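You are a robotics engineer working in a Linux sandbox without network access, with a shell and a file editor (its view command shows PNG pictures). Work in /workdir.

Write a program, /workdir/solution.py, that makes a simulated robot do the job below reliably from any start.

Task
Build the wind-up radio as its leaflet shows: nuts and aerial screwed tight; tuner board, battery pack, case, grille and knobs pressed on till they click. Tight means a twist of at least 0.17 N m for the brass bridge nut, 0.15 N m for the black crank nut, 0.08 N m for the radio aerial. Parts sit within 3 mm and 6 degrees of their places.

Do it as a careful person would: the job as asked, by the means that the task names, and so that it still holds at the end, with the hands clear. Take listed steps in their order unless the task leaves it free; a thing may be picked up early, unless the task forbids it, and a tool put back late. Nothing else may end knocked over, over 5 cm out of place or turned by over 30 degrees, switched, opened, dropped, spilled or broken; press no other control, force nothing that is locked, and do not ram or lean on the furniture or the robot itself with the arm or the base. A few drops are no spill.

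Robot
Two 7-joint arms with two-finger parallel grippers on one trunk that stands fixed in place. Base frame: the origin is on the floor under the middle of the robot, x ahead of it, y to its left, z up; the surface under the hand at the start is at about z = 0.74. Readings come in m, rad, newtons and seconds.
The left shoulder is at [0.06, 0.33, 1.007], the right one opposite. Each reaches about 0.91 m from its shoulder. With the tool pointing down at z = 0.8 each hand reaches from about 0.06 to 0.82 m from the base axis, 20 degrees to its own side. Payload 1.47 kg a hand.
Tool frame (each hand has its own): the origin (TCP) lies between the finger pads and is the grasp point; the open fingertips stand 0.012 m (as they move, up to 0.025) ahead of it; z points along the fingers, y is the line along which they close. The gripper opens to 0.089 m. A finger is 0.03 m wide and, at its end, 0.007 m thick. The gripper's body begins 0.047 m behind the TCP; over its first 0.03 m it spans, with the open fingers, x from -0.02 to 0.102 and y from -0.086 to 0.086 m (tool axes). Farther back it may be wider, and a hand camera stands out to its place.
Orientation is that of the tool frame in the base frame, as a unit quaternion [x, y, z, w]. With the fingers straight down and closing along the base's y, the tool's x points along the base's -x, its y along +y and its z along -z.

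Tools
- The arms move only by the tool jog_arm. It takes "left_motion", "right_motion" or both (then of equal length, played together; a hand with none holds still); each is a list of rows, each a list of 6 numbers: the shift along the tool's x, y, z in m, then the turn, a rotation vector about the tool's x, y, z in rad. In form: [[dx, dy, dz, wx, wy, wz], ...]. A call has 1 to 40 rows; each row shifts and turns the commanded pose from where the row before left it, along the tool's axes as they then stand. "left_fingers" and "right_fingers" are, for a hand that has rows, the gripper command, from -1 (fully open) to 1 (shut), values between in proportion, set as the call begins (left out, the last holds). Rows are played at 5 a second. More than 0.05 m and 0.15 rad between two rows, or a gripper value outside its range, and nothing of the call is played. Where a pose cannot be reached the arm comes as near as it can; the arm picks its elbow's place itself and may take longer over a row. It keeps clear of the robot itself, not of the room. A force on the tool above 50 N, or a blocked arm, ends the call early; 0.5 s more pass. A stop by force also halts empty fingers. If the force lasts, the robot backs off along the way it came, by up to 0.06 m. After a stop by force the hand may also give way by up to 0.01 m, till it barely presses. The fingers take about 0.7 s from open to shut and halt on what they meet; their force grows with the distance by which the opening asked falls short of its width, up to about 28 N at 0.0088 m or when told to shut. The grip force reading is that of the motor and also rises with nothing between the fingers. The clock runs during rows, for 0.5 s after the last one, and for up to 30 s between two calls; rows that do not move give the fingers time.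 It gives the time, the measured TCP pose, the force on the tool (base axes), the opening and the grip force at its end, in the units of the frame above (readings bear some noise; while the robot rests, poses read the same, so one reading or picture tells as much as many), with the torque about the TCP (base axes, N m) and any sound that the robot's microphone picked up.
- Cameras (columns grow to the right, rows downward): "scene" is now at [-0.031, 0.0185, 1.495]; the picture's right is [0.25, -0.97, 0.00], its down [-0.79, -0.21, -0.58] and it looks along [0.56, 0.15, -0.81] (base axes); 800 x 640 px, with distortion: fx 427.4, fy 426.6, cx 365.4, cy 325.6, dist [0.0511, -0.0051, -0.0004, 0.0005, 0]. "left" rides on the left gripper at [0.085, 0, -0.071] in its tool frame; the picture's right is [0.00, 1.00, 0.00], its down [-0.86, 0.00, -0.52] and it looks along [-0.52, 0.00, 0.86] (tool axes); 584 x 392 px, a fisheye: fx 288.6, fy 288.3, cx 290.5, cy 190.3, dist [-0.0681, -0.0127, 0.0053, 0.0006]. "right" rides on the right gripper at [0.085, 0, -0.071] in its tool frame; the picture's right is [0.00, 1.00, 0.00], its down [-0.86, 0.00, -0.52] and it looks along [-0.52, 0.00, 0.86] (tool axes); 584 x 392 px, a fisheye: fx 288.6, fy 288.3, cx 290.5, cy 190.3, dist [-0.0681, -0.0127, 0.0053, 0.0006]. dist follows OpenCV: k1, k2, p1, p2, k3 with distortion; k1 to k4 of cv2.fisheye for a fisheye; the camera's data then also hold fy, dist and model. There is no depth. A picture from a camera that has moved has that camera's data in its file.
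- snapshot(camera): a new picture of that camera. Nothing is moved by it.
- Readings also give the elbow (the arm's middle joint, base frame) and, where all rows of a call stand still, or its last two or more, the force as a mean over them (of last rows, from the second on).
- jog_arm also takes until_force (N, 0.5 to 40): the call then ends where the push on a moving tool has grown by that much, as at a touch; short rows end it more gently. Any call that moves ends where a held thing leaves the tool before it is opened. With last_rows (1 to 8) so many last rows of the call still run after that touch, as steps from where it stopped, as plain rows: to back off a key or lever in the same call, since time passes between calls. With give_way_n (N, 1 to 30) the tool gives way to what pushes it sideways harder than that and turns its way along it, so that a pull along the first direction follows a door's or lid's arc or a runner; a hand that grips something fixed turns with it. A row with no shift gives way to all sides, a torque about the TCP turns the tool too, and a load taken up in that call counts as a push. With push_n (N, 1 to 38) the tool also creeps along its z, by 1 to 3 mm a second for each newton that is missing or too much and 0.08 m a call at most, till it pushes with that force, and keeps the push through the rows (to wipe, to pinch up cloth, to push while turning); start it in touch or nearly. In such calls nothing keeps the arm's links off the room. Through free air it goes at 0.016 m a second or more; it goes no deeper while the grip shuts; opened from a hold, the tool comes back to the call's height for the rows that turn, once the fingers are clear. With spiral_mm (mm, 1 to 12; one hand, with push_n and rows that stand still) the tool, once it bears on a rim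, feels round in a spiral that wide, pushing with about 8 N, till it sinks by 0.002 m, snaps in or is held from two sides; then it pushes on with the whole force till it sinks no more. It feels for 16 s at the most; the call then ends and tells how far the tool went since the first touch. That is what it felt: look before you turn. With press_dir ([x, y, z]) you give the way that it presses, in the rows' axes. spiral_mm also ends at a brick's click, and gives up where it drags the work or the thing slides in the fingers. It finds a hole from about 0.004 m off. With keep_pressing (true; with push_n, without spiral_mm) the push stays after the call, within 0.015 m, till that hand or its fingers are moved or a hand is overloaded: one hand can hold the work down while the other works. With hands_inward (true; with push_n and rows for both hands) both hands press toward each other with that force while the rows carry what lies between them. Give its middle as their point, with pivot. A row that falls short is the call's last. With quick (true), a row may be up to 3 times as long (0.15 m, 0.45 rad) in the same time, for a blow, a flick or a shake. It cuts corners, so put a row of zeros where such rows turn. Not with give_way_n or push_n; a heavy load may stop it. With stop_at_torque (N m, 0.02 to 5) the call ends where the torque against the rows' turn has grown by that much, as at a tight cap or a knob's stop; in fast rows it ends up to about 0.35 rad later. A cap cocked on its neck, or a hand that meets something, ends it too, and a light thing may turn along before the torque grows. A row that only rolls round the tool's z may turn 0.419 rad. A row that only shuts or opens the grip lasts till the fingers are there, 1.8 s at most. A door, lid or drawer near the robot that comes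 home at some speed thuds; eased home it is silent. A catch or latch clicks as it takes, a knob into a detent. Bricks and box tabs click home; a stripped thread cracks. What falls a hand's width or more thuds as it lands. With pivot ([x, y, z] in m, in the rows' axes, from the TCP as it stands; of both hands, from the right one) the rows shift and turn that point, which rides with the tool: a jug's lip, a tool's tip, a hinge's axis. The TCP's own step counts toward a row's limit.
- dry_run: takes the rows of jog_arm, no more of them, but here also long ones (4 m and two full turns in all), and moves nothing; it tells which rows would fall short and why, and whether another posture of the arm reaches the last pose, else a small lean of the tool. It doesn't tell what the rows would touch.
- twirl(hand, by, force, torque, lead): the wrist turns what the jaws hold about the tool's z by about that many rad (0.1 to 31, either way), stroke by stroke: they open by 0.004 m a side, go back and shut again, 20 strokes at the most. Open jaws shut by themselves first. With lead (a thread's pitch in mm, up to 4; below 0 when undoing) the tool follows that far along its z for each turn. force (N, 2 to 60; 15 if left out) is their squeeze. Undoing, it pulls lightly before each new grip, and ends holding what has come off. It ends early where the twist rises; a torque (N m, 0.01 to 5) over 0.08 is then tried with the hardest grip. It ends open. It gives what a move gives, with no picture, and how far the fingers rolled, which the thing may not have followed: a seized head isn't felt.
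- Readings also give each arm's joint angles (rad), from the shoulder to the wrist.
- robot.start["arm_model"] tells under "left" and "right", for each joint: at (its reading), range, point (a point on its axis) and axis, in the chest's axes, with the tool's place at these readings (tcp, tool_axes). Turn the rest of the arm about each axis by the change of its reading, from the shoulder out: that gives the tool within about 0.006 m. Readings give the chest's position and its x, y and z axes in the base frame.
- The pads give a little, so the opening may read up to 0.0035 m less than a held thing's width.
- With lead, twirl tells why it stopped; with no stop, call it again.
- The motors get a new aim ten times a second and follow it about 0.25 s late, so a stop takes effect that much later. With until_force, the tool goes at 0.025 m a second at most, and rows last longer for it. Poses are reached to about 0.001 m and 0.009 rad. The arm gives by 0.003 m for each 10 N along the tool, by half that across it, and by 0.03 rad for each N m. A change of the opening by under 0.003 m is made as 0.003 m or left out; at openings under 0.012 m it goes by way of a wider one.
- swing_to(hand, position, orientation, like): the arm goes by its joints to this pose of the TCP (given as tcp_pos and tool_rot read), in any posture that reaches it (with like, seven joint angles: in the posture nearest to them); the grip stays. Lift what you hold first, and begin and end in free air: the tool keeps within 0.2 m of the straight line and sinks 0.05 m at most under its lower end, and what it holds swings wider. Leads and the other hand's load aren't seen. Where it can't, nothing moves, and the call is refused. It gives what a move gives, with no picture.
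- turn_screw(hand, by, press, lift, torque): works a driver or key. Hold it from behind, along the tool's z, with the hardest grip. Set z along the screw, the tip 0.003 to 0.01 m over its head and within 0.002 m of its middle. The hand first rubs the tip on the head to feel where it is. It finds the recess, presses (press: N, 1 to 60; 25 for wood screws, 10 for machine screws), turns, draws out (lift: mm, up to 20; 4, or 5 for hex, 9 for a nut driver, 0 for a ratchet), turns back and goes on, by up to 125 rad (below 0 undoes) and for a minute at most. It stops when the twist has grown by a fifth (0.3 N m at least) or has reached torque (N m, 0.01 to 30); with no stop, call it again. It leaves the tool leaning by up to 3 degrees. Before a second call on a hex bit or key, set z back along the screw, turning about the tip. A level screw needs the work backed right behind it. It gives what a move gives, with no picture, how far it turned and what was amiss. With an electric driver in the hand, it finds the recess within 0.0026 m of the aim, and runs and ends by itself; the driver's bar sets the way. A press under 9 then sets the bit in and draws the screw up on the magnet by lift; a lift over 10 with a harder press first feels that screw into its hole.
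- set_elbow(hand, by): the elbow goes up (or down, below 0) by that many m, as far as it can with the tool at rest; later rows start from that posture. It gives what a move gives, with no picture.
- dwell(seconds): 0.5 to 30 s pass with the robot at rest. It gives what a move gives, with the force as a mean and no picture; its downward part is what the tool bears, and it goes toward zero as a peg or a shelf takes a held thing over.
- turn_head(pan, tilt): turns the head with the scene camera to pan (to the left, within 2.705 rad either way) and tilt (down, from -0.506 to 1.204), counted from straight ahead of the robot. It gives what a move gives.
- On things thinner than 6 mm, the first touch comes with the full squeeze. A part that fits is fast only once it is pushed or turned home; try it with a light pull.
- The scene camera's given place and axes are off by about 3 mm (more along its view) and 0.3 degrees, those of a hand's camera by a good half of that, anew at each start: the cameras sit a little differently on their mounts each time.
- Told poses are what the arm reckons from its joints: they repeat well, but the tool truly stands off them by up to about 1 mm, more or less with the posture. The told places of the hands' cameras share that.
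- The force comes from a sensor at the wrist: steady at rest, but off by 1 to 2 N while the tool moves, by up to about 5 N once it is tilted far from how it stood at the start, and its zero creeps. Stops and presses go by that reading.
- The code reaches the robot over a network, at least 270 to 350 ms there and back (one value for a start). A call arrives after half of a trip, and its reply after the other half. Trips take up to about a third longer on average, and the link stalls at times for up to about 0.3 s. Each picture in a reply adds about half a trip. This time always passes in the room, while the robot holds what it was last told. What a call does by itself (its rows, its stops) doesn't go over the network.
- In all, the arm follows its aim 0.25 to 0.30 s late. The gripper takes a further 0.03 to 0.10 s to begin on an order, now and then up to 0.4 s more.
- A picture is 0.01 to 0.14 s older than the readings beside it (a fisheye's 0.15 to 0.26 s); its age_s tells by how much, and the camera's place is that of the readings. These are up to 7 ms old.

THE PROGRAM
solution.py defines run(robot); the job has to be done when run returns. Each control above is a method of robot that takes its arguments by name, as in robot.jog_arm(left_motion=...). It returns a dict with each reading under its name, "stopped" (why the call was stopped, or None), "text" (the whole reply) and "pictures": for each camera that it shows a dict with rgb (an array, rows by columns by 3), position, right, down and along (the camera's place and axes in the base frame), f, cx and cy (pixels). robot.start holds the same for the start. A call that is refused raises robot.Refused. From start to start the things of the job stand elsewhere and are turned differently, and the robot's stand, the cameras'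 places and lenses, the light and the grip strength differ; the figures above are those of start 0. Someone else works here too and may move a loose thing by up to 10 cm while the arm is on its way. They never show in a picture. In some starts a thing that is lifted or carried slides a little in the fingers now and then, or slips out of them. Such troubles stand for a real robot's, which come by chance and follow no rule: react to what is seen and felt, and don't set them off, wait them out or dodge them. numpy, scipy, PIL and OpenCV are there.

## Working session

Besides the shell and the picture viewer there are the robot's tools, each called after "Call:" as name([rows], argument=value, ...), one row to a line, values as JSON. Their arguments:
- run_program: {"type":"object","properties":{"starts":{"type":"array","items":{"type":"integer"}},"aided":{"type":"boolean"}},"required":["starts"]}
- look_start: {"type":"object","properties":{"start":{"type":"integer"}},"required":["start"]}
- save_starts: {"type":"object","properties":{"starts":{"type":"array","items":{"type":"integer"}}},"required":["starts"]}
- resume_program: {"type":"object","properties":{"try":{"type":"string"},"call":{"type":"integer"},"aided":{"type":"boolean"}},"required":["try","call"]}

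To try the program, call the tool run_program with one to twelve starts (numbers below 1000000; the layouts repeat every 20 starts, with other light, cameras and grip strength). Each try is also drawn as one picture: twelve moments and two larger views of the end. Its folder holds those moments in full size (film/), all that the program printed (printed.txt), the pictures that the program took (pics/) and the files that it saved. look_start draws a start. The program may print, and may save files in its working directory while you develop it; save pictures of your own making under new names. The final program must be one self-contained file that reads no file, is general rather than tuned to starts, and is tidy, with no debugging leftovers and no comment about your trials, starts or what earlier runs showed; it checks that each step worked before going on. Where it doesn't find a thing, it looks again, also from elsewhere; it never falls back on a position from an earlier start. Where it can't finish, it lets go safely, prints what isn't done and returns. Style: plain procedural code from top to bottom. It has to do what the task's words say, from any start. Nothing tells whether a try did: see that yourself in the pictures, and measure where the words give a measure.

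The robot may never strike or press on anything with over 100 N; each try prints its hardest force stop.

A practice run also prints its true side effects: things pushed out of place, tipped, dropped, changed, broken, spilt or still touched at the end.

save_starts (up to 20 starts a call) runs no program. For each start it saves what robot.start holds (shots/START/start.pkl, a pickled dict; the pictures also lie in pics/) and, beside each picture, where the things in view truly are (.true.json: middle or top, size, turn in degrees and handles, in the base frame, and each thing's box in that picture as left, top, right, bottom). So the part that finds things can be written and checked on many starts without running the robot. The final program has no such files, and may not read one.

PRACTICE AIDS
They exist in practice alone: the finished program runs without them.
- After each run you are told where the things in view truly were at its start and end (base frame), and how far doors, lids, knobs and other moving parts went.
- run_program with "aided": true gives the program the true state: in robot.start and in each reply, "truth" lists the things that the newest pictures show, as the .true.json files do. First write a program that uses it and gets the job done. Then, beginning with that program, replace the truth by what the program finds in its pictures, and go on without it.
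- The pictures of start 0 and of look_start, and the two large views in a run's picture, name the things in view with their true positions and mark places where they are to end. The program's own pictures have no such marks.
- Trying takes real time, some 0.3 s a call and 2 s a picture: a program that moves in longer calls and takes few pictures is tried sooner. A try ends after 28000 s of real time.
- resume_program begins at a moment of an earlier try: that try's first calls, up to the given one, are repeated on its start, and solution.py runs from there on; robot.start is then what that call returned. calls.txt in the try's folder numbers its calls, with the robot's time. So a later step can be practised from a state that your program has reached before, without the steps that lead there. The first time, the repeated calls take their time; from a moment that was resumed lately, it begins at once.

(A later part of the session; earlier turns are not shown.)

```bash
cd /workdir; cat w/src/a_models.py w/src/b_geom.py w/src/c_fit.py
```

```text
"""Builds the wind-up radio of the leaflet.

Every part is known as a few simple solids. The hand cameras find the parts by colour and fit the solids to their
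edges. A part that lies badly is laid down afresh until it can be taken the way it goes in; it is then set over its
place by sight, put in by feel, and looked at again before the next one is begun.
"""
import functools
import itertools
from types import SimpleNamespace

import cv2
import numpy as np
from scipy.spatial.transform import Rotation

MM = 0.001
TABLE = 0.74
UP = np.array([0.0, 0.0, 1.0])

# ---------------------------------------------------------------------------------------------------- the things

# How each stuff looks beside the table top, from lit to shaded, all in hundredths: a shade's share, its brightness,
# redness and blueness (see shades), and how much its brightness and its hue vary.
COLOURS = {
    "table": [(70, 12, 0, 0, 5, 1), (17, 1, 1, -1, 7, 2), (9, -14, 3, -3, 10, 2),
              (4, -38, 4, -6, 14, 2), (1, -77, 6, -14, 18, 3)],
    "room": [(10, -40, 25, 6, 14, 6), (15, -41, -17, -1, 15, 3), (22, -70, 45, -4, 15, 5),
             (15, -71, -5, 13, 31, 3), (12, -129, 11, -6, 38, 17), (26, -199, 2, -1, 6, 4)],
    "wood": [(33, 12, 6, -10, 8, 2), (53, -3, 9, -13, 9, 2), (14, -51, 14, -21, 21, 4)],
    "paper": [(38, 40, -10, 19, 10, 2), (41, -14, -13, 10, 29, 8), (21, -81, -48, 14, 12, 7)],
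    "teal": [(27, -26, -41, 17, 16, 6), (34, -42, -62, 20, 11, 4), (39, -106, -44, 2, 21, 8)],
    "blue": [(21, 17, -58, 48, 14, 6), (63, -71, -68, 63, 29, 5), (15, -99, -48, 51, 25, 8)],
    "red": [(18, -16, 59, 8, 11, 7), (19, -40, 83, 3, 11, 6), (33, -56, 104, -5, 9, 5),
            (31, -117, 109, -12, 29, 12)],
    "orange": [(28, -11, 35, -25, 7, 5), (23, -26, 46, -40, 8, 6), (20, -45, 56, -57, 14, 8),
               (29, -116, 69, -56, 21, 11)],
    "yellow": [(22, 5, 4, -49, 8, 4), (33, -4, 7, -65, 9, 5), (23, -11, 8, -87, 8, 6),
               (22, -72, 20, -89, 37, 13)],
    "lime": [(17, 3, -38, -24, 8, 7), (31, -17, -51, -44, 9, 6), (32, -33, -66, -64, 8, 6),
             (20, -102, -48, -73, 32, 14)],
    "green": [(21, -65, -35, -22, 18, 10), (21, -91, -60, -41, 12, 7), (18, -130, -27, -37, 33, 11),
              (40, -136, -62, -54, 14, 8)],
    "white": [(14, 37, -9, 16, 9, 2), (59, 20, -5, 10, 10, 2), (14, -20, -2, 3, 16, 3),
              (13, -68, 5, -13, 22, 5)],
    "cream": [(28, 46, -10, 16, 8, 2), (45, 32, -8, 12, 9, 2), (27, -10, -4, 2, 19, 4)],
    "brass": [(9, 34, -5, -18, 12, 8), (17, -6, 6, -41, 27, 7), (23, -48, 16, -59, 26, 5),
              (26, -81, 22, -76, 23, 6), (25, -89, 28, -94, 14, 6)],
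    "steel": [(17, 20, -9, 15, 29, 4), (24, -39, 4, -12, 17, 4), (26, -42, -2, 1, 37, 4),
              (11, -82, 5, -20, 33, 7), (22, -160, -3, 5, 24, 5)],
    "grey": [(42, -22, -9, 18, 35, 3), (28, -70, -6, 10, 37, 4), (30, -98, -1, -4, 46, 6)],
    "black": [(39, -100, -4, 13, 25, 3), (25, -134, -2, 5, 22, 4), (19, -167, 9, -13, 22, 7),
              (18, -184, -6, 1, 12, 7)],
    "slate": [(78, -88, -7, 15, 22, 2), (15, -126, -4, 9, 22, 3), (7, -151, 3, -3, 33, 5)],
    "hole": [(18, -54, 11, -15, 45, 6), (53, -92, -6, 13, 33, 3), (30, -162, -4, 1, 38, 7)],
}
STUFFS = list(COLOURS)


def disc(stuff, radius, z0, z1, x=0, y=0, top_radius=None):
    """An upright cylinder or cone, given in mm."""
    return [0, x * MM, y * MM, z0 * MM, z1 * MM, radius * MM, (top_radius or radius) * MM, STUFFS.index(stuff)]


def block(stuff, length, width, z0, z1, x=0, y=0):
    """A box, given in mm."""
    return [1, x * MM, y * MM, z0 * MM, z1 * MM, length * MM / 2, width * MM / 2, STUFFS.index(stuff)]


def bore(radius, z0, z1, x=0, y=0):
    """A hole, as a plug that just shows on the faces at z0 and z1."""
    return disc("hole", radius, z0 - 0.05, z1 + 0.05, x, y)


# Each in its own frame: the origin under its middle, z up as it sits in the radio.
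SHAPES = {kind: np.array(solids, np.float32) for kind, solids in {
    "chassis": [block("slate", 241, 153, 0, 11.7),
                block("slate", 230.5, 3, 11.7, 18.5, y=69.6), block("slate", 230.5, 3, 11.7, 18.5, y=-69.6),
                block("slate", 3, 136.2, 11.7, 18.5, x=113.7), block("slate", 3, 136.2, 11.7, 18.5, x=-113.7),
                disc("steel", 2.6, 11.7, 64.5, -92, 35), disc("steel", 2.6, 11.7, 111, -50, 35),
                disc("steel", 2.6, 11.7, 54.5, -15, 35), disc("steel", 2.6, 11.7, 54.5, 15, 35),
                disc("steel", 2.6, 11.7, 64.5, 74, 35),
                disc("grey", 17.4, 11.7, 21.5, 41.2, 35), bore(14.4, 11.7, 21.5, 41.2, 35),
                disc("grey", 19.9, 11.7, 21.5, -68, -35), bore(16.4, 11.7, 21.5, -68, -35),
                disc("grey", 5.3, 11.7, 23.7, -14, -46), disc("grey", 2.5, 23.7, 32.5, -14, -46),
                disc("grey", 5.3, 11.7, 23.7, 20, -23), disc("grey", 2.5, 23.7, 32.5, 20, -23),
                disc("grey", 5.3, 11.7, 23.7, 54, -46), disc("grey", 2.5, 23.7, 32.5, 54, -46),
                block("grey", 22, 36, 11.7, 27.7, 94, -35), block("hole", 15.4, 29.4, 12, 27.75, 94, -35)],
    "case": [block("teal", 238, 150, 0, 62.7), block("black", 76, 20, 62.7, 78, 16, 16.5),
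             block("paper", 71, 17, 77, 78.05, 16, 16.5),
             disc("teal", 25, 62.7, 69, -68, -35), bore(21.7, 62, 69, -68, -35), bore(8.9, 62, 62.7, -50, 35),
             bore(4.6, 62, 62.7, -3, -31), bore(4.6, 62, 62.7, 43, -31),
             disc("steel", 8, 62.7, 74, 98, 45), bore(4.8, 65, 74, 98, 45)],
    "rack": [block("wood", 270, 180, 0, 14.3), bore(16.8, 5, 14.3, 95, -18),
             disc("wood", 2.5, 14.3, 27.5, -100, -22), disc("wood", 2.5, 14.3, 27.5, -45, -22),
             disc("wood", 2.5, 14.3, 27.5, -95, 48), disc("wood", 2.5, 14.3, 27.5, -20, 48),
             disc("wood", 2.5, 14.3, 27.5, 45, 48),
             block("wood", 10, 28, 14.3, 26, -90, -72), block("wood", 10, 28, 14.3, 26, 30, -72)],
    "leaflet": [block("paper", 424, 320, 0, 3)],
    "bridge": [block("blue", 190, 26, 0, 6), bore(3.2, 0, 6, -83), bore(8.5, 0, 6, -41), bore(3.2, 0, 6, -6),
               bore(3.2, 0, 6, 24), bore(3.2, 0, 6, 83)],
    "tuner": [block("green", 83.4, 37.6, 0, 2.9), bore(3.3, 0, 2.9, -34, -11), bore(3.3, 0, 2.9, 0, 12),
              bore(3.3, 0, 2.9, 34, -11), block("white", 19.6, 21, 2.9, 19.6, -23, 4), disc("steel", 8.4, 2.9, 17.6, 23, 4),
              disc("brass", 2.7, 19.6, 61.3, -23, 4), disc("brass", 2.7, 17.6, 61.3, 23, 4),
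              block("black", 17, 7.2, 2.9, 4.5, 0, -9)],
    "battery": [block("lime", 13.6, 27.6, 0.3, 49.5), disc("steel", 2.7, 49, 49.8, y=-7), disc("steel", 2.7, 49, 49.8, y=7)],
    "red gear": [disc("red", 6.5, 0, 14.5), disc("red", 8.2, 14.5, 24), disc("red", 18.9, 24, 33), bore(3.1, 0, 33)],
    "knob": [disc("orange", 12.3, 0, 15.8), bore(3.5, 0, 10)],
    "grille": [disc("white", 28.8, 0, 12.3), bore(25.3, 0, 10)],
    "drum": [disc("grey", 25.9, 0, 12), disc("brass", 7.7, 12, 80), bore(3, 0, 80)],
    "speaker": [disc("black", 16, 0, 20), disc("steel", 12.8, 20, 41.7, top_radius=26.7), disc("steel", 27.7, 41.7, 48.3),
                disc("black", 24.5, 47, 48.35)],
    "crank": [disc("yellow", 11.8, 0, 8.6), bore(2.9, 0, 8.6), block("yellow", 45, 13, 0, 8.4, x=32.3),
              disc("black", 7.6, 8.4, 27, x=48)],
    "cream gear": [disc("cream", 8.7, 0, 15), disc("cream", 21.3, 15, 24), disc("cream", 6.3, 24, 34.2),
                   bore(3.2, 0, 34.2)],
    "aerial": [disc("brass", 2.8, 0, 10), disc("black", 7.7, 10, 31), disc("steel", 2.7, 31, 84), disc("steel", 2, 84, 101),
               disc("steel", 2.8, 101, 105.5)],
    "dynamo": [disc("black", 13.9, 0, 3), disc("steel", 13.6, 3, 21.8), disc("brass", 7.1, 21.8, 31.8)],
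    "spacer": [disc("white", 7.7, 0, 35.2), bore(3.1, 0, 35.2)],
    "brass nut": [disc("brass", 6.9, 0, 3), disc("brass", 11.6, 3, 14.2), bore(3.1, 0, 14.2)],
    "black nut": [disc("black", 12.1, 0, 16), bore(3, 0, 10)],
}.items()}


# ---------------------------------------------------------------------------------------------------- geometry


def rot(vector):
    return Rotation.from_rotvec(vector).as_matrix()


def rotvec(matrix):
    return Rotation.from_matrix(matrix[:3, :3]).as_rotvec()


def frame(place=(0, 0, 0), axes=np.eye(3)):
    pose = np.eye(4)
    pose[:3, :3], pose[:3, 3] = axes, place
    return pose


def inverse(pose):
    return frame(-pose[:3, :3].T @ pose[:3, 3], pose[:3, :3].T)


def carry(pose, points):
    return np.asarray(points) @ pose[:3, :3].T + pose[:3, 3]


def shifted(pose, by):
    return frame(pose[:3, 3] + by, pose[:3, :3])


def raised(pose, by):
    return shifted(pose, by * UP)


def turned(pose, vector, about):
    turn = rot(vector)
    return frame(turn @ (pose[:3, 3] - about) + about, turn @ pose[:3, :3])


def length(vectors):
    return np.linalg.norm(vectors, axis=-1)


def unit(vectors):
    return vectors / (length(vectors)[..., None] + 1e-12)


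def tilt(pose):
    return np.arccos(np.clip(pose[2, 2], -1, 1))


def slab(start, step, low, high):
    first, second = (low - start) / step, (high - start) / step
    return np.minimum(first, second), np.maximum(first, second)


def cast(solids, starts, directions):
    """How far each ray goes until it meets a solid (inf where it doesn't), and that solid's stuff."""
    boxy, x, y, z0, z1, a, b, stuff = solids.T
    ox, oy, oz = starts[..., 0:1] - x, starts[..., 1:2] - y, starts[..., 2:3]
    dx, dy, dz = (directions[..., i:i + 1] + 1e-9 for i in range(3))
    slope = np.where(boxy, 0, (b - a) / (z1 - z0))
    radius, growth = a + slope * (oz - z0), slope * dz
    square, mixed = dx * dx + dy * dy - growth * growth + 1e-12, ox * dx + oy * dy - radius * growth
    spread = mixed * mixed - square * (ox * ox + oy * oy - radius * radius)
    root = np.sqrt(np.maximum(spread, 0))
    enter, leave = (-mixed - root) / square, (-mixed + root) / square
    enter = np.where(spread < 0, np.inf, np.where((square < 0) & (growth < 0), -np.inf, enter))
    leave = np.where((square < 0) & (growth > 0), np.inf, leave)
    if boxy.any():
        (x_in, x_out), (y_in, y_out) = slab(ox, dx, -a, a), slab(oy, dy, -b, b)
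        enter, leave = np.where(boxy, np.maximum(x_in, y_in), enter), np.where(boxy, np.minimum(x_out, y_out), leave)
    z_in, z_out = slab(oz, dz, z0, z1)
    enter, leave = np.maximum(enter, z_in), np.minimum(leave, z_out)
    distance = np.where((enter <= leave) & (leave > 0), enter, np.inf)
    return distance.min(-1), stuff[distance.argmin(-1)].astype(int)


def cast_at(solids, pose, starts, directions):
    return cast(solids, carry(inverse(pose), starts), directions @ pose[:3, :3])


def clearance(solids, points):
    """About how far each point is from the nearest solid (below 0 inside it)."""
    boxy, x, y, z0, z1, a, b, _ = solids.T
    dx, dy, z = np.abs(points[..., 0:1] - x), np.abs(points[..., 1:2] - y), points[..., 2:3]
    aside = np.where(boxy, np.maximum(dx - a, dy - b), np.hypot(dx, dy) - a - (b - a) * np.clip((z - z0) / (z1 - z0), 0, 1))
    return np.maximum(aside, np.maximum(z0 - z, z - z1)).min(-1)


def edges(solids, step, eye=None):
    """Points along the solids' edges and the edges' directions; with an eye also the outlines of round sides."""
    points, directions = [], []

    def line(start, end):
        count = int(np.clip(length(np.subtract(end, start)) / step, 1, 40))
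        points.append(start + (np.arange(count)[:, None] + 0.5) / count * np.subtract(end, start))
        directions.append(np.tile(unit(np.subtract(end, start)), (count, 1)))

    for boxy, x, y, z0, z1, a, b, _ in solids.astype(float):
        if boxy:
            corners = [(x - a, y - b), (x + a, y - b), (x + a, y + b), (x - a, y + b)]
            for here, there in zip(corners, corners[1:] + corners[:1]):
                line((*here, z0), (*there, z0))
                line((*here, z1), (*there, z1))
                line((*here, z0), (*here, z1))
            continue
        for radius, z in ((a, z0), (b, z1)):
            angle = np.linspace(0, 2 * np.pi, int(np.clip(2 * np.pi * radius / step, 8, 60)), endpoint=False)
            cos, sin, zero = np.cos(angle), np.sin(angle), 0 * angle
            points.append(np.stack([x + radius * cos, y + radius * sin, z + zero], 1))
            directions.append(np.stack([-sin, cos, zero], 1))
        if eye is not None:
            ratio = (a + (b - a) * (eye[2] - z0) / (z1 - z0)) / np.hypot(eye[0] - x, eye[1] - y)
            for side in (-1, 1) if abs(ratio) < 1 else ():
                angle = np.arctan2(eye[1] - y, eye[0] - x) + side * np.arccos(ratio)
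                cos, sin = 1.002 * np.cos(angle), 1.002 * np.sin(angle)
                line((x + a * cos, y + a * sin, z0), (x + b * cos, y + b * sin, z1))
    return np.concatenate(points), np.concatenate(directions)


HULLS = {kind: edges(solids, 4 * MM)[0] for kind, solids in SHAPES.items()}
MIDDLES = {kind: (hull.min(0) + hull.max(0)) / 2 for kind, hull in HULLS.items()}
RADII = {kind: length(hull - MIDDLES[kind]).max() for kind, hull in HULLS.items()}
ROUND = {kind for kind, solids in SHAPES.items() if not solids[:, :3].any()}


def middle(kind, pose):
    return carry(pose, MIDDLES[kind])


def bottom(kind, pose):
    return carry(pose, HULLS[kind])[:, 2].min()


def resting(kind, axes, place, floor):
    """The pose with these axes, the middle over the place and the lowest point on the floor."""
    pose = frame(-axes @ MIDDLES[kind] + [place[0], place[1], 0], axes)
    return raised(pose, floor - bottom(kind, pose))


CAMERA = frame([0.0851, 0, -0.0712], rot([0, -0.5434, 0]) @ rot([0, 0, np.pi / 2]))


def tip_reach(width):
    """How far the fingertips stand ahead of the tool's origin at this opening."""
    return 0.025 - 0.013 * ((width - 0.012) / 0.077) ** 2


def fingers(width):
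    """The two fingers as solids in the tool's frame."""
    half, tip = width / MM / 2, tip_reach(width) / MM
    return np.array([solid for side in (-1, 1) for solid in (
        block("black", 29.4, 7.8, tip - 38.5, tip - 2.1, y=side * (half + 4.1)),
        block("black", 20, 4.5, tip - 40, tip - 13, y=side * (half + 10.2)))])


def knuckles(width):
    """What lies behind the fingers, generously, as solids in the tool's frame."""
    half, tip = width / MM / 2, tip_reach(width) / MM
    return np.array([block("white", 50, 110, -80, -44)] + [solid for side in (-1, 1) for solid in (
        block("black", 31, 22, -70, tip - 38, y=side * (half + 11)),
        block("black", 24, 42, -70, tip - 50, y=side * (half + 35)))])


# ---------------------------------------------------------------------------------------------------- seeing


def pixels(view, points):
    """Where points show in a hand camera's picture."""
    local = (points - view.eye) @ view.axes.T
    aside = np.hypot(local[..., 0], local[..., 1]) + 1e-12
    angle = np.arctan2(aside, local[..., 2])
    bent = angle * np.polyval([*view.dist[::-1], 1], angle * angle)
    return local[..., :2] * (bent / aside)[..., None] * view.focus + view.centre


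def sight_lines(view, places):
    """The directions in which these places of the picture lie."""
    flat = (places - view.centre) / view.focus
    bent = angle = np.minimum(length(flat) + 1e-12, 1.1)
    for _ in range(8):
        angle = bent / np.polyval([*view.dist[::-1], 1], angle * angle)
    return np.concatenate([unit(flat) * np.sin(angle)[..., None], np.cos(angle)[..., None]], -1) @ view.axes


def in_picture(view, places):
    high, wide = view.rgb.shape[:2]
    return ((places[..., 1] > 4) & (places[..., 1] < high - 5) & (length(places - view.centre) < wide / 2 - 12))


def sample(image, places):
    places = places.astype(np.float32).reshape(len(places), -1, 2)
    return cv2.remap(image, places[..., 0], places[..., 1], cv2.INTER_LINEAR, borderMode=cv2.BORDER_REPLICATE)


def unhidden(view, points, screens, slack=0.3 * MM):
    """Which points no screen (solids and their pose) hides from the camera."""
    distance = length(points - view.eye)
    lines = (points - view.eye) / distance[:, None]
    seen = np.ones(len(points), bool)
    for solids, pose in screens:
        seen &= cast_at(solids, pose, view.eye, lines)[0] > distance - slack
    return seen


def find_edges(view, solids, pose, screens, reach):
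    """For the solids' edges in sight: the points, the normals in the picture, how far along them (px) the picture's
    own edges lie, and how clear those are (0 to 1)."""
    step = 3 * length(pose[:3, 3] - view.eye) / view.focus[0]
    points, directions = edges(solids, step, carry(inverse(pose), view.eye))
    points, directions = carry(pose, points), directions @ pose[:3, :3].T
    keep = in_picture(view, pixels(view, points))
    keep[keep] = unhidden(view, points[keep], [(solids, pose), *screens])
    points, directions = points[keep], directions[keep]
    if len(points) == 0:
        return points, points[:, :2], points[:, 0], points[:, 0]
    places = pixels(view, points)
    along = unit(pixels(view, points + 1e-4 * directions) - places)
    normals = along[:, ::-1] * [1, -1]
    offsets = np.arange(-reach - 1.5, reach + 1.6, 0.5)
    profile = sum(sample(view.rgb, (places + aside * along)[:, None] + offsets[:, None] * normals[:, None])
                  for aside in (-1, 0, 1)) / 3
    change = length(profile[:, 4:] - profile[:, :-4])
    peak = (change[:, 1:-1] >= change[:, :-2]) & (change[:, 1:-1] > change[:, 2:])
    merit = peak * np.sqrt(change[:, 1:-1]) * np.exp(-(offsets[3:-3] / reach) ** 2)
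    best, rows = merit.argmax(1) + 1, np.arange(len(points))
    before, top, after = (change[rows, best + i] for i in (-1, 0, 1))
    gap = offsets[best + 2] + np.clip(0.25 * (after - before) / (2 * top - before - after + 1e-9), -0.25, 0.25)
    return points, normals, gap, (merit.max(1) > 0) * top ** 2 / (top ** 2 + 0.06 ** 2)


def fit(solids, pose, views, spread, screens=(), axes=np.eye(3), reaches=(6, 4, 3, 2, 2)):
    """Moves the solids till their edges lie on those of the pictures.

    spread tells how far the pose may be off, along and about the given axes. Gives the pose and the share of the
    edges that were found where they should be."""
    pivot = edges(solids, 0.01)[0].mean(0)
    guess, share = pose, 0.0
    for reach in reaches:
        centre, rows, gaps, clarity = carry(pose, pivot), [], [], []
        for view in views:
            points, normals, gap, clear = find_edges(view, solids, pose, [*view.screens, *screens], reach)
            places = pixels(view, points)
            slopes = np.stack([((pixels(view, points + 1e-5 * axis) - places) * normals).sum(1) for axis in np.eye(3)], 1)
            rows.append(np.hstack([slopes @ axes, np.cross(points - centre, slopes) @ axes]) / 1e-5 * spread)
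            gaps.append(gap)
            clarity.append(clear)
        rows, gaps, clarity = np.concatenate(rows), np.concatenate(gaps), np.concatenate(clarity)
        if len(gaps) < 12:
            return pose, 0.0
        drift = np.concatenate([(centre - carry(guess, pivot)) @ axes, rotvec(pose @ inverse(guess)) @ axes]) / spread
        step = np.zeros(6)
        for _ in range(5):
            weight = min(1.0, 40 / len(gaps)) * clarity / (1 + ((gaps - rows @ step) / (reach / 4)) ** 2)
            step = np.linalg.solve(rows.T * weight @ rows + np.eye(6), rows.T * weight @ gaps - drift)
        share = np.mean(clarity * (np.abs(gaps - rows @ step) < 0.8))
        step *= spread
        pose = shifted(turned(pose, axes @ step[3:], centre), axes @ step[:3])
    return pose, share


def make_view(picture, width, offset):
    """A hand camera's picture with all that is needed to measure in it; offset corrects the camera's place."""
    left, _, right = np.linalg.svd(np.array([picture["right"], picture["down"], picture["along"]]))
    tool = frame(picture["position"], (left @ right).T) @ inverse(CAMERA)
    return SimpleNamespace(rgb=picture["rgb"].astype(np.float32) / 255, axes=left @ right, tool=tool,
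                           eye=picture["position"] + tool[:3, :3] @ offset, dist=np.array(picture["dist"]),
                           focus=np.array([picture["f"], picture["fy"]]),
                           centre=np.array([picture["cx"], picture["cy"]]) - 0.5,
                           width=width, screens=[(np.vstack([fingers(width), knuckles(width)]), tool)])


def camera_error(view):
    """How far the camera truly sits from where the view has it (tool axes), by the fingers in its picture."""
    bare = SimpleNamespace(**{**vars(view), "screens": [(knuckles(view.width), view.tool)]})
    pose, _ = fit(fingers(view.width), view.tool, [bare], np.array([3 * MM] * 3 + [1e-5] * 3),
                  reaches=(10, 8, 6, 4, 3, 2, 2))
    return (view.tool[:3, 3] - pose[:3, 3]) @ view.tool[:3, :3]
```

```bash
cd /workdir; cat w/src/d_find.py
```

```text
# ---------------------------------------------------------------------------------------------------- finding

CELL = 2 * MM
CORNER = np.array([-0.1, -0.9])
GROUND = np.stack(np.meshgrid(np.arange(620), np.arange(1000), indexing="ij"), -1) * CELL + CORNER
FURNISHINGS = ("chassis", "case", "rack", "leaflet")
AERIAL_IN_RACK = frame([0.1, 0.052, 5 * MM])
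LEAFLET_LEAN = np.radians(60)
TWINS = {"chassis": [2], "case": [2], "rack": [2], "bridge": [2], "tuner": [2]}
TELLTALES = {"drum": ["grey", "brass"], "speaker": ["black", "steel"], "dynamo": ["black", "steel", "brass"],
             "aerial": ["black"], "tuner": ["green", "brass"]}
# The ways in which a thing rests on a flat top, as turns in degrees about its x and y.
RESTS = {"dynamo": [(0, 90), (0, 128), (0, 180)], "red gear": [(0, 64), (0, 180)], "drum": [(0, 105)],
         "cream gear": [(0, 46), (0, 125), (0, 180)], "spacer": [(0, 90)], "speaker": [(0, 74), (0, 180)],
         "knob": [(0, 90), (0, 180)], "brass nut": [(0, 90), (0, 180)], "black nut": [(0, 90), (0, 180)],
         "grille": [(0, 180)], "aerial": [(0, 93)], "crank": [(90, 0), (-90, 0), (0, 160)],
         "tuner": [(109, 0), (-101, 0), (90, 0), (0, 90), (0, -90)], "battery": [(0, 90), (90, 0), (0, 180)], "bridge": [(90, 0)]}


def cells(points):
    index = np.rint((points[..., :2] - CORNER) / CELL).astype(int)
    return np.clip(index[..., 0], 0, GROUND.shape[0] - 1), np.clip(index[..., 1], 0, GROUND.shape[1] - 1)


def shades(view):
    """Brightness, redness and blueness of the view's rays, as logarithms beside those of the bare table near them."""
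    rgb = cv2.GaussianBlur(view.rgb, (0, 0), 0.7)[::2, ::2]
    mix = np.array([[1 / 3, 1 / 3, 1 / 3], [1, -1, 0], [0, -1, 1]], np.float32).T
    logs = np.log(rgb + 0.02)[::2, ::2]
    bare = ((view.stuff == STUFFS.index("table")) & (view.depth > 0)).reshape(view.size)[::2, ::2, None]
    table = np.log([0.66, 0.58, 0.44])
    for step, spread in enumerate([*np.linspace([0.3, 0.12, 0.15], [0.2, 0.03, 0.04], 5),
                                   *np.linspace([0.2, 0.03, 0.035], [0.1, 0.025, 0.03], 4)]):
        weight = bare * np.exp(-0.5 * length((logs - table) @ mix / spread) ** 2)[..., None]
        sums = np.concatenate([weight * logs, weight], -1).astype(np.float32)
        sums = sums.mean((0, 1)) if step < 5 else cv2.GaussianBlur(sums, (0, 0), 31 - 3 * step)
        table = (sums[..., :3] + 0.01 * table) / (sums[..., 3:] + 0.01)
    table = cv2.resize(np.exp(table).astype(np.float32) - 0.02, view.size[::-1])
    return (np.log(rgb / table + 0.12) @ mix).reshape(-1, 3)


def colour_odds(shade):
    """For each shade and each stuff, how well they go together."""
    odds = []
    for rows in COLOURS.values():
        rows = np.array(rows, np.float32) / 100
        spread = rows[:, [4, 5, 5]]
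        apart = sum(((shade[:, i, None] - rows[:, i + 1]) / spread[:, i]) ** 2 for i in range(3))
        odds.append((1 + apart / 8) ** -5.5 @ (rows[:, 0] / spread.prod(1)))
    return np.stack(odds, 1) + 1


def blank(view, rays, spread):
    view.depth[cv2.dilate(np.uint8(rays).reshape(view.size), np.ones((spread, spread))).ravel() > 0] = 0


def paint(view, kind, pose):
    """Notes in the view which of its rays this thing accounts for. The leaflet's pictures count for nothing."""
    if kind == "leaflet":
        blank(view, np.isfinite(cast_at(SHAPES[kind], pose, view.eye, view.lines)[0]), 9)
        foot = (view.eye[:2] + view.lines[:, :2] * view.depth[:, None] - pose[:2, 3]) @ unit(pose[:2, :2].T).T
        return blank(view, (np.abs(foot[:, 0]) < 0.225) & (foot[:, 1] > -0.075) & (view.stuff == STUFFS.index("table")), 3)
    way = middle(kind, pose) - view.eye
    cone = np.sqrt(1 - (RADII[kind] / length(way)) ** 2) if length(way) > RADII[kind] else -1
    rays = np.flatnonzero((view.lines @ unit(way) > cone) & (view.depth > 0))
    distance, stuff = cast_at(SHAPES[kind], pose, view.eye, view.lines[rays])
    front = distance < view.depth[rays]
    view.depth[rays[front]] = distance[front]
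    view.stuff[rays[front]] = stuff[front]


def study(view, table, things):
    """Casts a ray through every second pixel, and notes what is known to lie there and what the colour says."""
    places = np.stack(np.meshgrid(np.arange(0.0, view.rgb.shape[1], 2), np.arange(0.0, view.rgb.shape[0], 2)), -1)
    view.size, places = places.shape[:2], places.reshape(-1, 2)
    view.lines = sight_lines(view, places).astype(np.float32)
    view.depth = (TABLE - 5 * MM - view.eye[2]) / np.minimum(view.lines[:, 2], -0.01)
    on_table = table[cells(view.eye + view.lines * view.depth[:, None])]
    view.stuff = np.where(on_table, STUFFS.index("table"), STUFFS.index("room"))
    view.depth[~on_table] = 1
    view.depth[~in_picture(view, places)] = 0
    for screen in view.screens:
        blank(view, np.isfinite(cast_at(*screen, view.eye, view.lines)[0]), 3)
    for thing in things:
        paint(view, thing.kind, thing.pose)
    shade = shades(view)
    steepness = cv2.morphologyEx(shade.reshape(*view.size, 3), cv2.MORPH_GRADIENT, cv2.getStructuringElement(1, (3, 3)))
    view.odds, view.purity = colour_odds(shade), 0.2 + 0.8 / (1 + (length(steepness).ravel() / 0.35) ** 2)


def gains(view, rays=slice(None), stuffs=slice(None)):
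    """How much better each stuff would explain these rays' colours than what is known to lie there, or anything.

    Steel may mirror any colour, so little speaks against it."""
    odds = view.odds[rays]
    others = np.take_along_axis(odds, view.stuff[rays, None], 1) + 0.5 * odds.mean(1, keepdims=True)
    least = np.float32([-0.5 if stuff == "steel" else -2.5 for stuff in STUFFS])
    return np.clip(np.log(odds[:, stuffs] / others), least[stuffs], 2.5)


def from_above(views, values, height):
    """The mean of the views' values (one for each ray) over every second cell of the ground."""
    total = weight = 1e-9
    for view, value in zip(views, values):
        if getattr(view, "height", None) != height:
            points = np.insert(GROUND[::2, ::2], 2, TABLE + height, -1)
            view.height, view.ground = height, pixels(view, points) / 2
            view.nearness = in_picture(view, 2 * view.ground) / length(points - view.eye) ** 4
        seen = (view.depth > 0).astype(np.float32)
        both = sample(np.stack([seen * value, seen], 1).reshape(*view.size, 2).astype(np.float32), view.ground)
        total, weight = total + both[..., 0] * view.nearness, weight + both[..., 1] * view.nearness
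    return total / (weight + 1)


def find_table(views):
    """The cells of the ground that the table top covers."""
    for view in views:
        study(view, (GROUND[..., 0] > 0.25) & (length(GROUND) < 0.9), [])
    likeness = [np.log(view.odds[:, STUFFS.index("table")] / view.odds[:, STUFFS.index("room")]) for view in views]
    top = cv2.morphologyEx(np.uint8(from_above(views, likeness, 0) > 1), cv2.MORPH_OPEN, np.ones((7, 7)))
    outline = max(cv2.findContours(top, cv2.RETR_EXTERNAL, cv2.CHAIN_APPROX_NONE)[0], key=cv2.contourArea)
    return cv2.fillConvexPoly(np.zeros(GROUND.shape[:2], np.uint8), 2 * cv2.convexHull(outline), 1) > 0


def open_ground(table, leaflet):
    """Where on the ground loose things are looked for: not at the table's far edges, nor behind the leaflet."""
    rows, columns = np.nonzero(table)
    allowed = np.zeros_like(table)
    allowed[max(rows.min() - 10, 0):rows.max() - 30, columns.min() + 12:columns.max() - 30] = True
    if leaflet:
        across, along = np.moveaxis((GROUND - leaflet.pose[:2, 3]) @ unit(leaflet.pose[:2, :2].T).T, -1, 0)
        allowed &= (np.abs(across) > 0.225 + np.maximum(along, 0) / 2) | (along < -0.085)
    return allowed


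def likely_places(kind, views, allowed, count):
    """The places on the ground where most unexplained colour of this kind of thing shows."""
    stuffs = [STUFFS.index(stuff) for stuff in TELLTALES.get(kind, [STUFFS[int(SHAPES[kind][0, 7])]])]
    votes = from_above(views, [np.maximum(gains(view, stuffs=stuffs).max(1), -0.1) * view.purity * (
        (view.stuff != STUFFS.index("room")) | (kind == "tuner")) for view in views], 0.018)
    reach = np.sort(np.ptp(HULLS[kind], axis=0))[1] / (6 * CELL)
    votes = cv2.GaussianBlur(votes, (0, 0), reach) - cv2.GaussianBlur(np.maximum(votes, 0), (0, 0), 2.5 * reach)
    votes *= allowed[::2, ::2]
    votes[votes < widened(votes, max(2 * reach, 5) * CELL)] = 0
    best = np.argsort(-votes.ravel())[:count]
    return GROUND[::2, ::2].reshape(-1, 2)[best[votes.ravel()[best] > max(votes.max() / 8, 0)]]


def evidence(views, centre, radius, count):
    """About count rays that pass near the centre: their starts, directions, depths, gains and the areas they stand for."""
    bundles = []
    for view in views:
        way = centre - view.eye
        rays = np.flatnonzero(view.lines @ unit(way) > length(way) / np.hypot(length(way), 1.1 * radius))
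        seen = np.sum(view.depth[rays] > 0) * (2 * length(way) / view.focus[0] / radius) ** 2 / np.pi
        bundles.append((min(seen, 1) ** 2 / length(way), view, rays[view.depth[rays] > 0], length(way)))
    bundles = [bundle for bundle in sorted(bundles, key=lambda bundle: -bundle[0])[:4] if len(bundle[2])]
    columns = []
    for _, view, rays, distance in bundles:
        some = np.random.default_rng(0).permutation(rays)[:count // len(bundles)]
        area = (2 * distance / view.focus[0]) ** 2 * len(rays) / len(some) / len(bundles)
        columns.append((np.tile(view.eye, (len(some), 1)), view.lines[some], view.depth[some], gains(view, some),
                        area * view.purity[some]))
    return [np.concatenate(column).astype(np.float32) for column in zip(*columns)]


def merits(kind, poses, rays):
    """For each pose, the gain summed over the area that the thing would cover, and that area."""
    if not rays:
        return np.zeros(len(poses)), np.zeros(len(poses))
    starts, directions, depths, gain, areas = rays
    poses = poses.astype(np.float32)
    distance, stuff = cast(SHAPES[kind], (starts - poses[:, None, :3, 3]) @ poses[:, :3, :3], directions @ poses[:, :3, :3])
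    covered = (distance < depths + 3 * MM) * areas
    return (covered * gain[np.arange(len(gain)), stuff]).sum(1), covered.sum(1)


def rests(kind):
    return rot(np.radians([(x, y, 0) for x, y in [(0, 0), *RESTS.get(kind, [])]]))


def attitudes(kind):
    """A spread of the ways in which this kind of thing may lie."""
    if kind == "leaflet":
        return np.array([rot([0, 0, yaw - np.pi / 2]) @ rot([LEAFLET_LEAN, 0, 0]) for yaw in np.linspace(-0.4, 0.4, 9)])
    return np.array([rot([0, 0, yaw]) @ rest for rest in rests(kind) for yaw in np.linspace(
        0, 2 * np.pi, 4 if kind in ROUND and abs(rest[2, 2]) > 0.99 else 16, endpoint=False)])


def poses_at(kind, axes, places):
    """Poses with these axes, and with the middle over and the lowest point as high as these places."""
    hull = HULLS[kind] - MIDDLES[kind]
    poses = np.tile(np.eye(4), (len(axes), 1, 1))
    poses[:, :3, :3] = axes
    poses[:, :3, 3] = places - axes @ MIDDLES[kind] - np.outer((axes[:, 2] @ hull.T).min(1), UP)
    return poses


def search(kind, views, place):
    """The few poses that suit the colours best for a thing that lies about here, by trial and selection."""
    random = np.random.default_rng(1)
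    slim = np.ptp(HULLS[kind], axis=0).max() > 0.06
    rays = evidence(views, place + UP * min(RADII[kind], 0.03) * 0.6, (1.5 if slim else 1.3) * RADII[kind] + 6 * MM,
                    2000 if slim else 700)
    axes = attitudes(kind)
    places = place + axes @ MIDDLES[kind] * [1, 1, 0] * (kind == "tuner")
    loose = kind not in FURNISHINGS
    for size, keep in zip((1, 0.8, 0.6, 0.45, 0.3, 0.2, 0.12), (32, 16, 10, 6, 4, 3, 3)):
        brood = (len(axes), max((150 if loose else 70) // len(axes), 3))
        scatter = size * random.normal(size=(6, *brood)) * (np.arange(brood[1]) > 0)
        scatter[[2, 3, 4]] *= loose * (size < 1) * (random.random(brood) < 0.5)
        moves = scatter[:3].transpose(1, 2, 0) * [0.25 * RADII[kind], 0.25 * RADII[kind], 6 * MM]
        turns = scatter[3:].transpose(1, 2, 0) * [0.3, 0.3, 0.25]
        axes = (rot(turns.reshape(-1, 3)).reshape(*brood, 3, 3) @ axes[:, None]).reshape(-1, 3, 3)
        places = (places[:, None] + moves).reshape(-1, 3)
        merit = merits(kind, poses_at(kind, axes, places), rays)[0].reshape(brood)
        best = (merit.argmax(1) + np.arange(brood[0]) * brood[1])[np.argsort(-merit.max(1))[:keep]]
        axes, places = axes[best], places[best]
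    return poses_at(kind, axes, places), merit.max()


def heights(things, margin=0):
    """How high each cell of the ground is built up."""
    top = np.full(GROUND.shape[:2], TABLE, np.float32)
    for thing in things:
        (left, right), (low, high) = cells(np.percentile(carry(thing.pose, HULLS[thing.kind]), [0, 100], axis=0))
        patch = np.s_[max(left - 1, 0):right + 2, max(low - 1, 0):high + 2]
        drop = cast_at(SHAPES[thing.kind], thing.pose, np.insert(GROUND[patch], 2, 1.5, -1), -UP)[0]
        top[patch] = np.maximum(top[patch], 1.5 - drop)
        points = carry(thing.pose, HULLS[thing.kind])
        np.maximum.at(top, cells(points), points[:, 2].astype(np.float32))
    return widened(top, margin)


def widened(field, margin):
    size = 2 * int(round(margin / CELL)) + 1
    return cv2.dilate(field, cv2.getStructuringElement(cv2.MORPH_ELLIPSE, (size, size)))


def settled(kind, pose, floors):
    """The pose tipped into the nearest ways of resting, each set on the nearest floor."""
    ups = rests(kind)[:, 2]
    if kind in ROUND:
        ups = ups @ rot([0, 0, np.arctan2(pose[2, 1], pose[2, 0]) + np.pi]).T
    poses = []
    for up in ups[sorted({0, *np.argsort(-ups @ pose[2, :3])[:2]})]:
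        axis = np.cross(pose[:3, :3] @ up, UP) + 1e-9 * pose[:3, 0] * [1, 1, 0]
        angle = np.arctan2(length(axis), up @ pose[2, :3])
        if angle < 1.2 or up[2] > 0.99:
            level = turned(pose, unit(axis) * angle, middle(kind, pose))
            poses.append(raised(level, min(np.subtract(floors, bottom(kind, level)), key=abs)))
    return poses


def refine(kind, pose, views, others):
    """Fits a roughly known pose to the edges, and settles it on a floor where that fits as well.

    Gives the thing, with its merit and the share of its edges that were found."""
    centre = middle(kind, pose)
    rays = evidence(views, centre, RADII[kind] + 5 * MM, 4000)
    views = sorted((view for view in views if in_picture(view, pixels(view, centre))),
                   key=lambda view: length(view.eye - centre))[:5]
    screens = [(SHAPES[other.kind], other.pose) for other in others
               if length(middle(other.kind, other.pose) - centre) < RADII[other.kind] + RADII[kind] + 0.05]
    flat = np.array([8 * MM, 8 * MM, 0.5 * MM, 1e-4, 1e-4, 0.1])
    starts = [pose] + [turned(pose, np.pi * pose[:3, axis], centre) for axis in TWINS.get(kind, [])]
    if kind == "leaflet" or not views:
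        tries = [(pose, 0.5 * bool(kind == "leaflet"), 1)]
    elif kind in FURNISHINGS:
        tries = [(*fit(SHAPES[kind], start, views, flat, screens, reaches=(12, 8, 6, 4, 3, 2)), 1) for start in starts]
    else:
        tries = []
        for start in starts:
            tries.append((*fit(SHAPES[kind], start, views, np.array([5 * MM] * 3 + [0.2] * 3), screens), 1))
            for level in settled(kind, tries[-1][0], floors_at(kind, centre, others)):
                tries.append((*fit(SHAPES[kind], level, views, flat, screens, reaches=(6, 4, 3, 2, 2)),
                              1.3 if tilt(level) < 0.01 else 1.15))
    poses, shares, bonus = map(np.array, zip(*tries))
    gain, area = merits(kind, poses, rays)
    merit = (gain + 5 * area * (shares - 0.35)) * bonus
    best = merit.argmax()
    return SimpleNamespace(kind=kind, pose=poses[best], merit=merit[best], share=shares[best],
                           colour=gain[best] / (area[best] + 1e-9), step=None, sure=False)


def floors_at(kind, place, others):
    """The heights on which a thing may rest about here: the table, or the rack's top, rails or holes.

    The tuner may also lie on its side with its board hanging over the table's edge."""
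    for rack in others:
        if rack.kind == "rack" and (np.abs((place[:2] - rack.pose[:2, 3]) @ rack.pose[:2, :2]) < [0.135, 0.09]).all():
            return TABLE + MM * np.array({"bridge": [26, 14.3], "speaker": [14.3, 5], "aerial": [14.3, 5]}.get(kind, [14.3]))
    return [TABLE, TABLE - 12.3 * MM] if kind == "tuner" else [TABLE]


def offers(kind, views, allowed, others):
    """What the views offer as a thing of this kind at its likeliest places."""
    trials = [search(kind, views, np.append(place, floor)) for place in likely_places(kind, views, allowed, 2 if kind in FURNISHINGS else 4)
              for floor in floors_at(kind, place, others)]
    least = max([merit for _, merit in trials] + [0]) / 4 - 2e-5
    return [refine(kind, poses[0], views, others) for poses, merit in trials if merit > least]


def colour(thing, views):
    """How well the colours speak for the thing, given what is already known to lie there."""
    gain, area = merits(thing.kind, thing.pose[None], evidence(views, middle(thing.kind, thing.pose), RADII[thing.kind], 3000))
    return gain[0] / (area[0] + 1e-9)


def identify(kinds, views, allowed, things, hints=()):
    """Adds to the things those of these kinds that the views show. Where two claim one place, the better fit has it.

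    hints are kinds and poses that are worth a try. Gives the kinds that are still missing."""
    kinds = list(kinds)
    claims = [claim for kind in dict.fromkeys(kinds) for claim in offers(kind, views, allowed, things)]
    claims += [refine(kind, pose, views, things) for kind, pose in hints if kind in kinds]
    for claim in sorted(claims, key=lambda claim: -claim.merit):
        if claim.kind in kinds and credible(claim) and colour(claim, views) > claim.colour / 2 - 0.1:
            kinds.remove(claim.kind)
            things.append(claim)
            for view in views:
                paint(view, claim.kind, claim.pose)
    return kinds


def credible(thing, margin=0.0):
    """Whether enough of a thing's colours and edges were seen. The rack and the aerial show few of either."""
    return thing.share > 0.2 and thing.colour + 5 * thing.share > (2.4 if thing.kind in ("rack", "aerial") else 3.3) + margin
```

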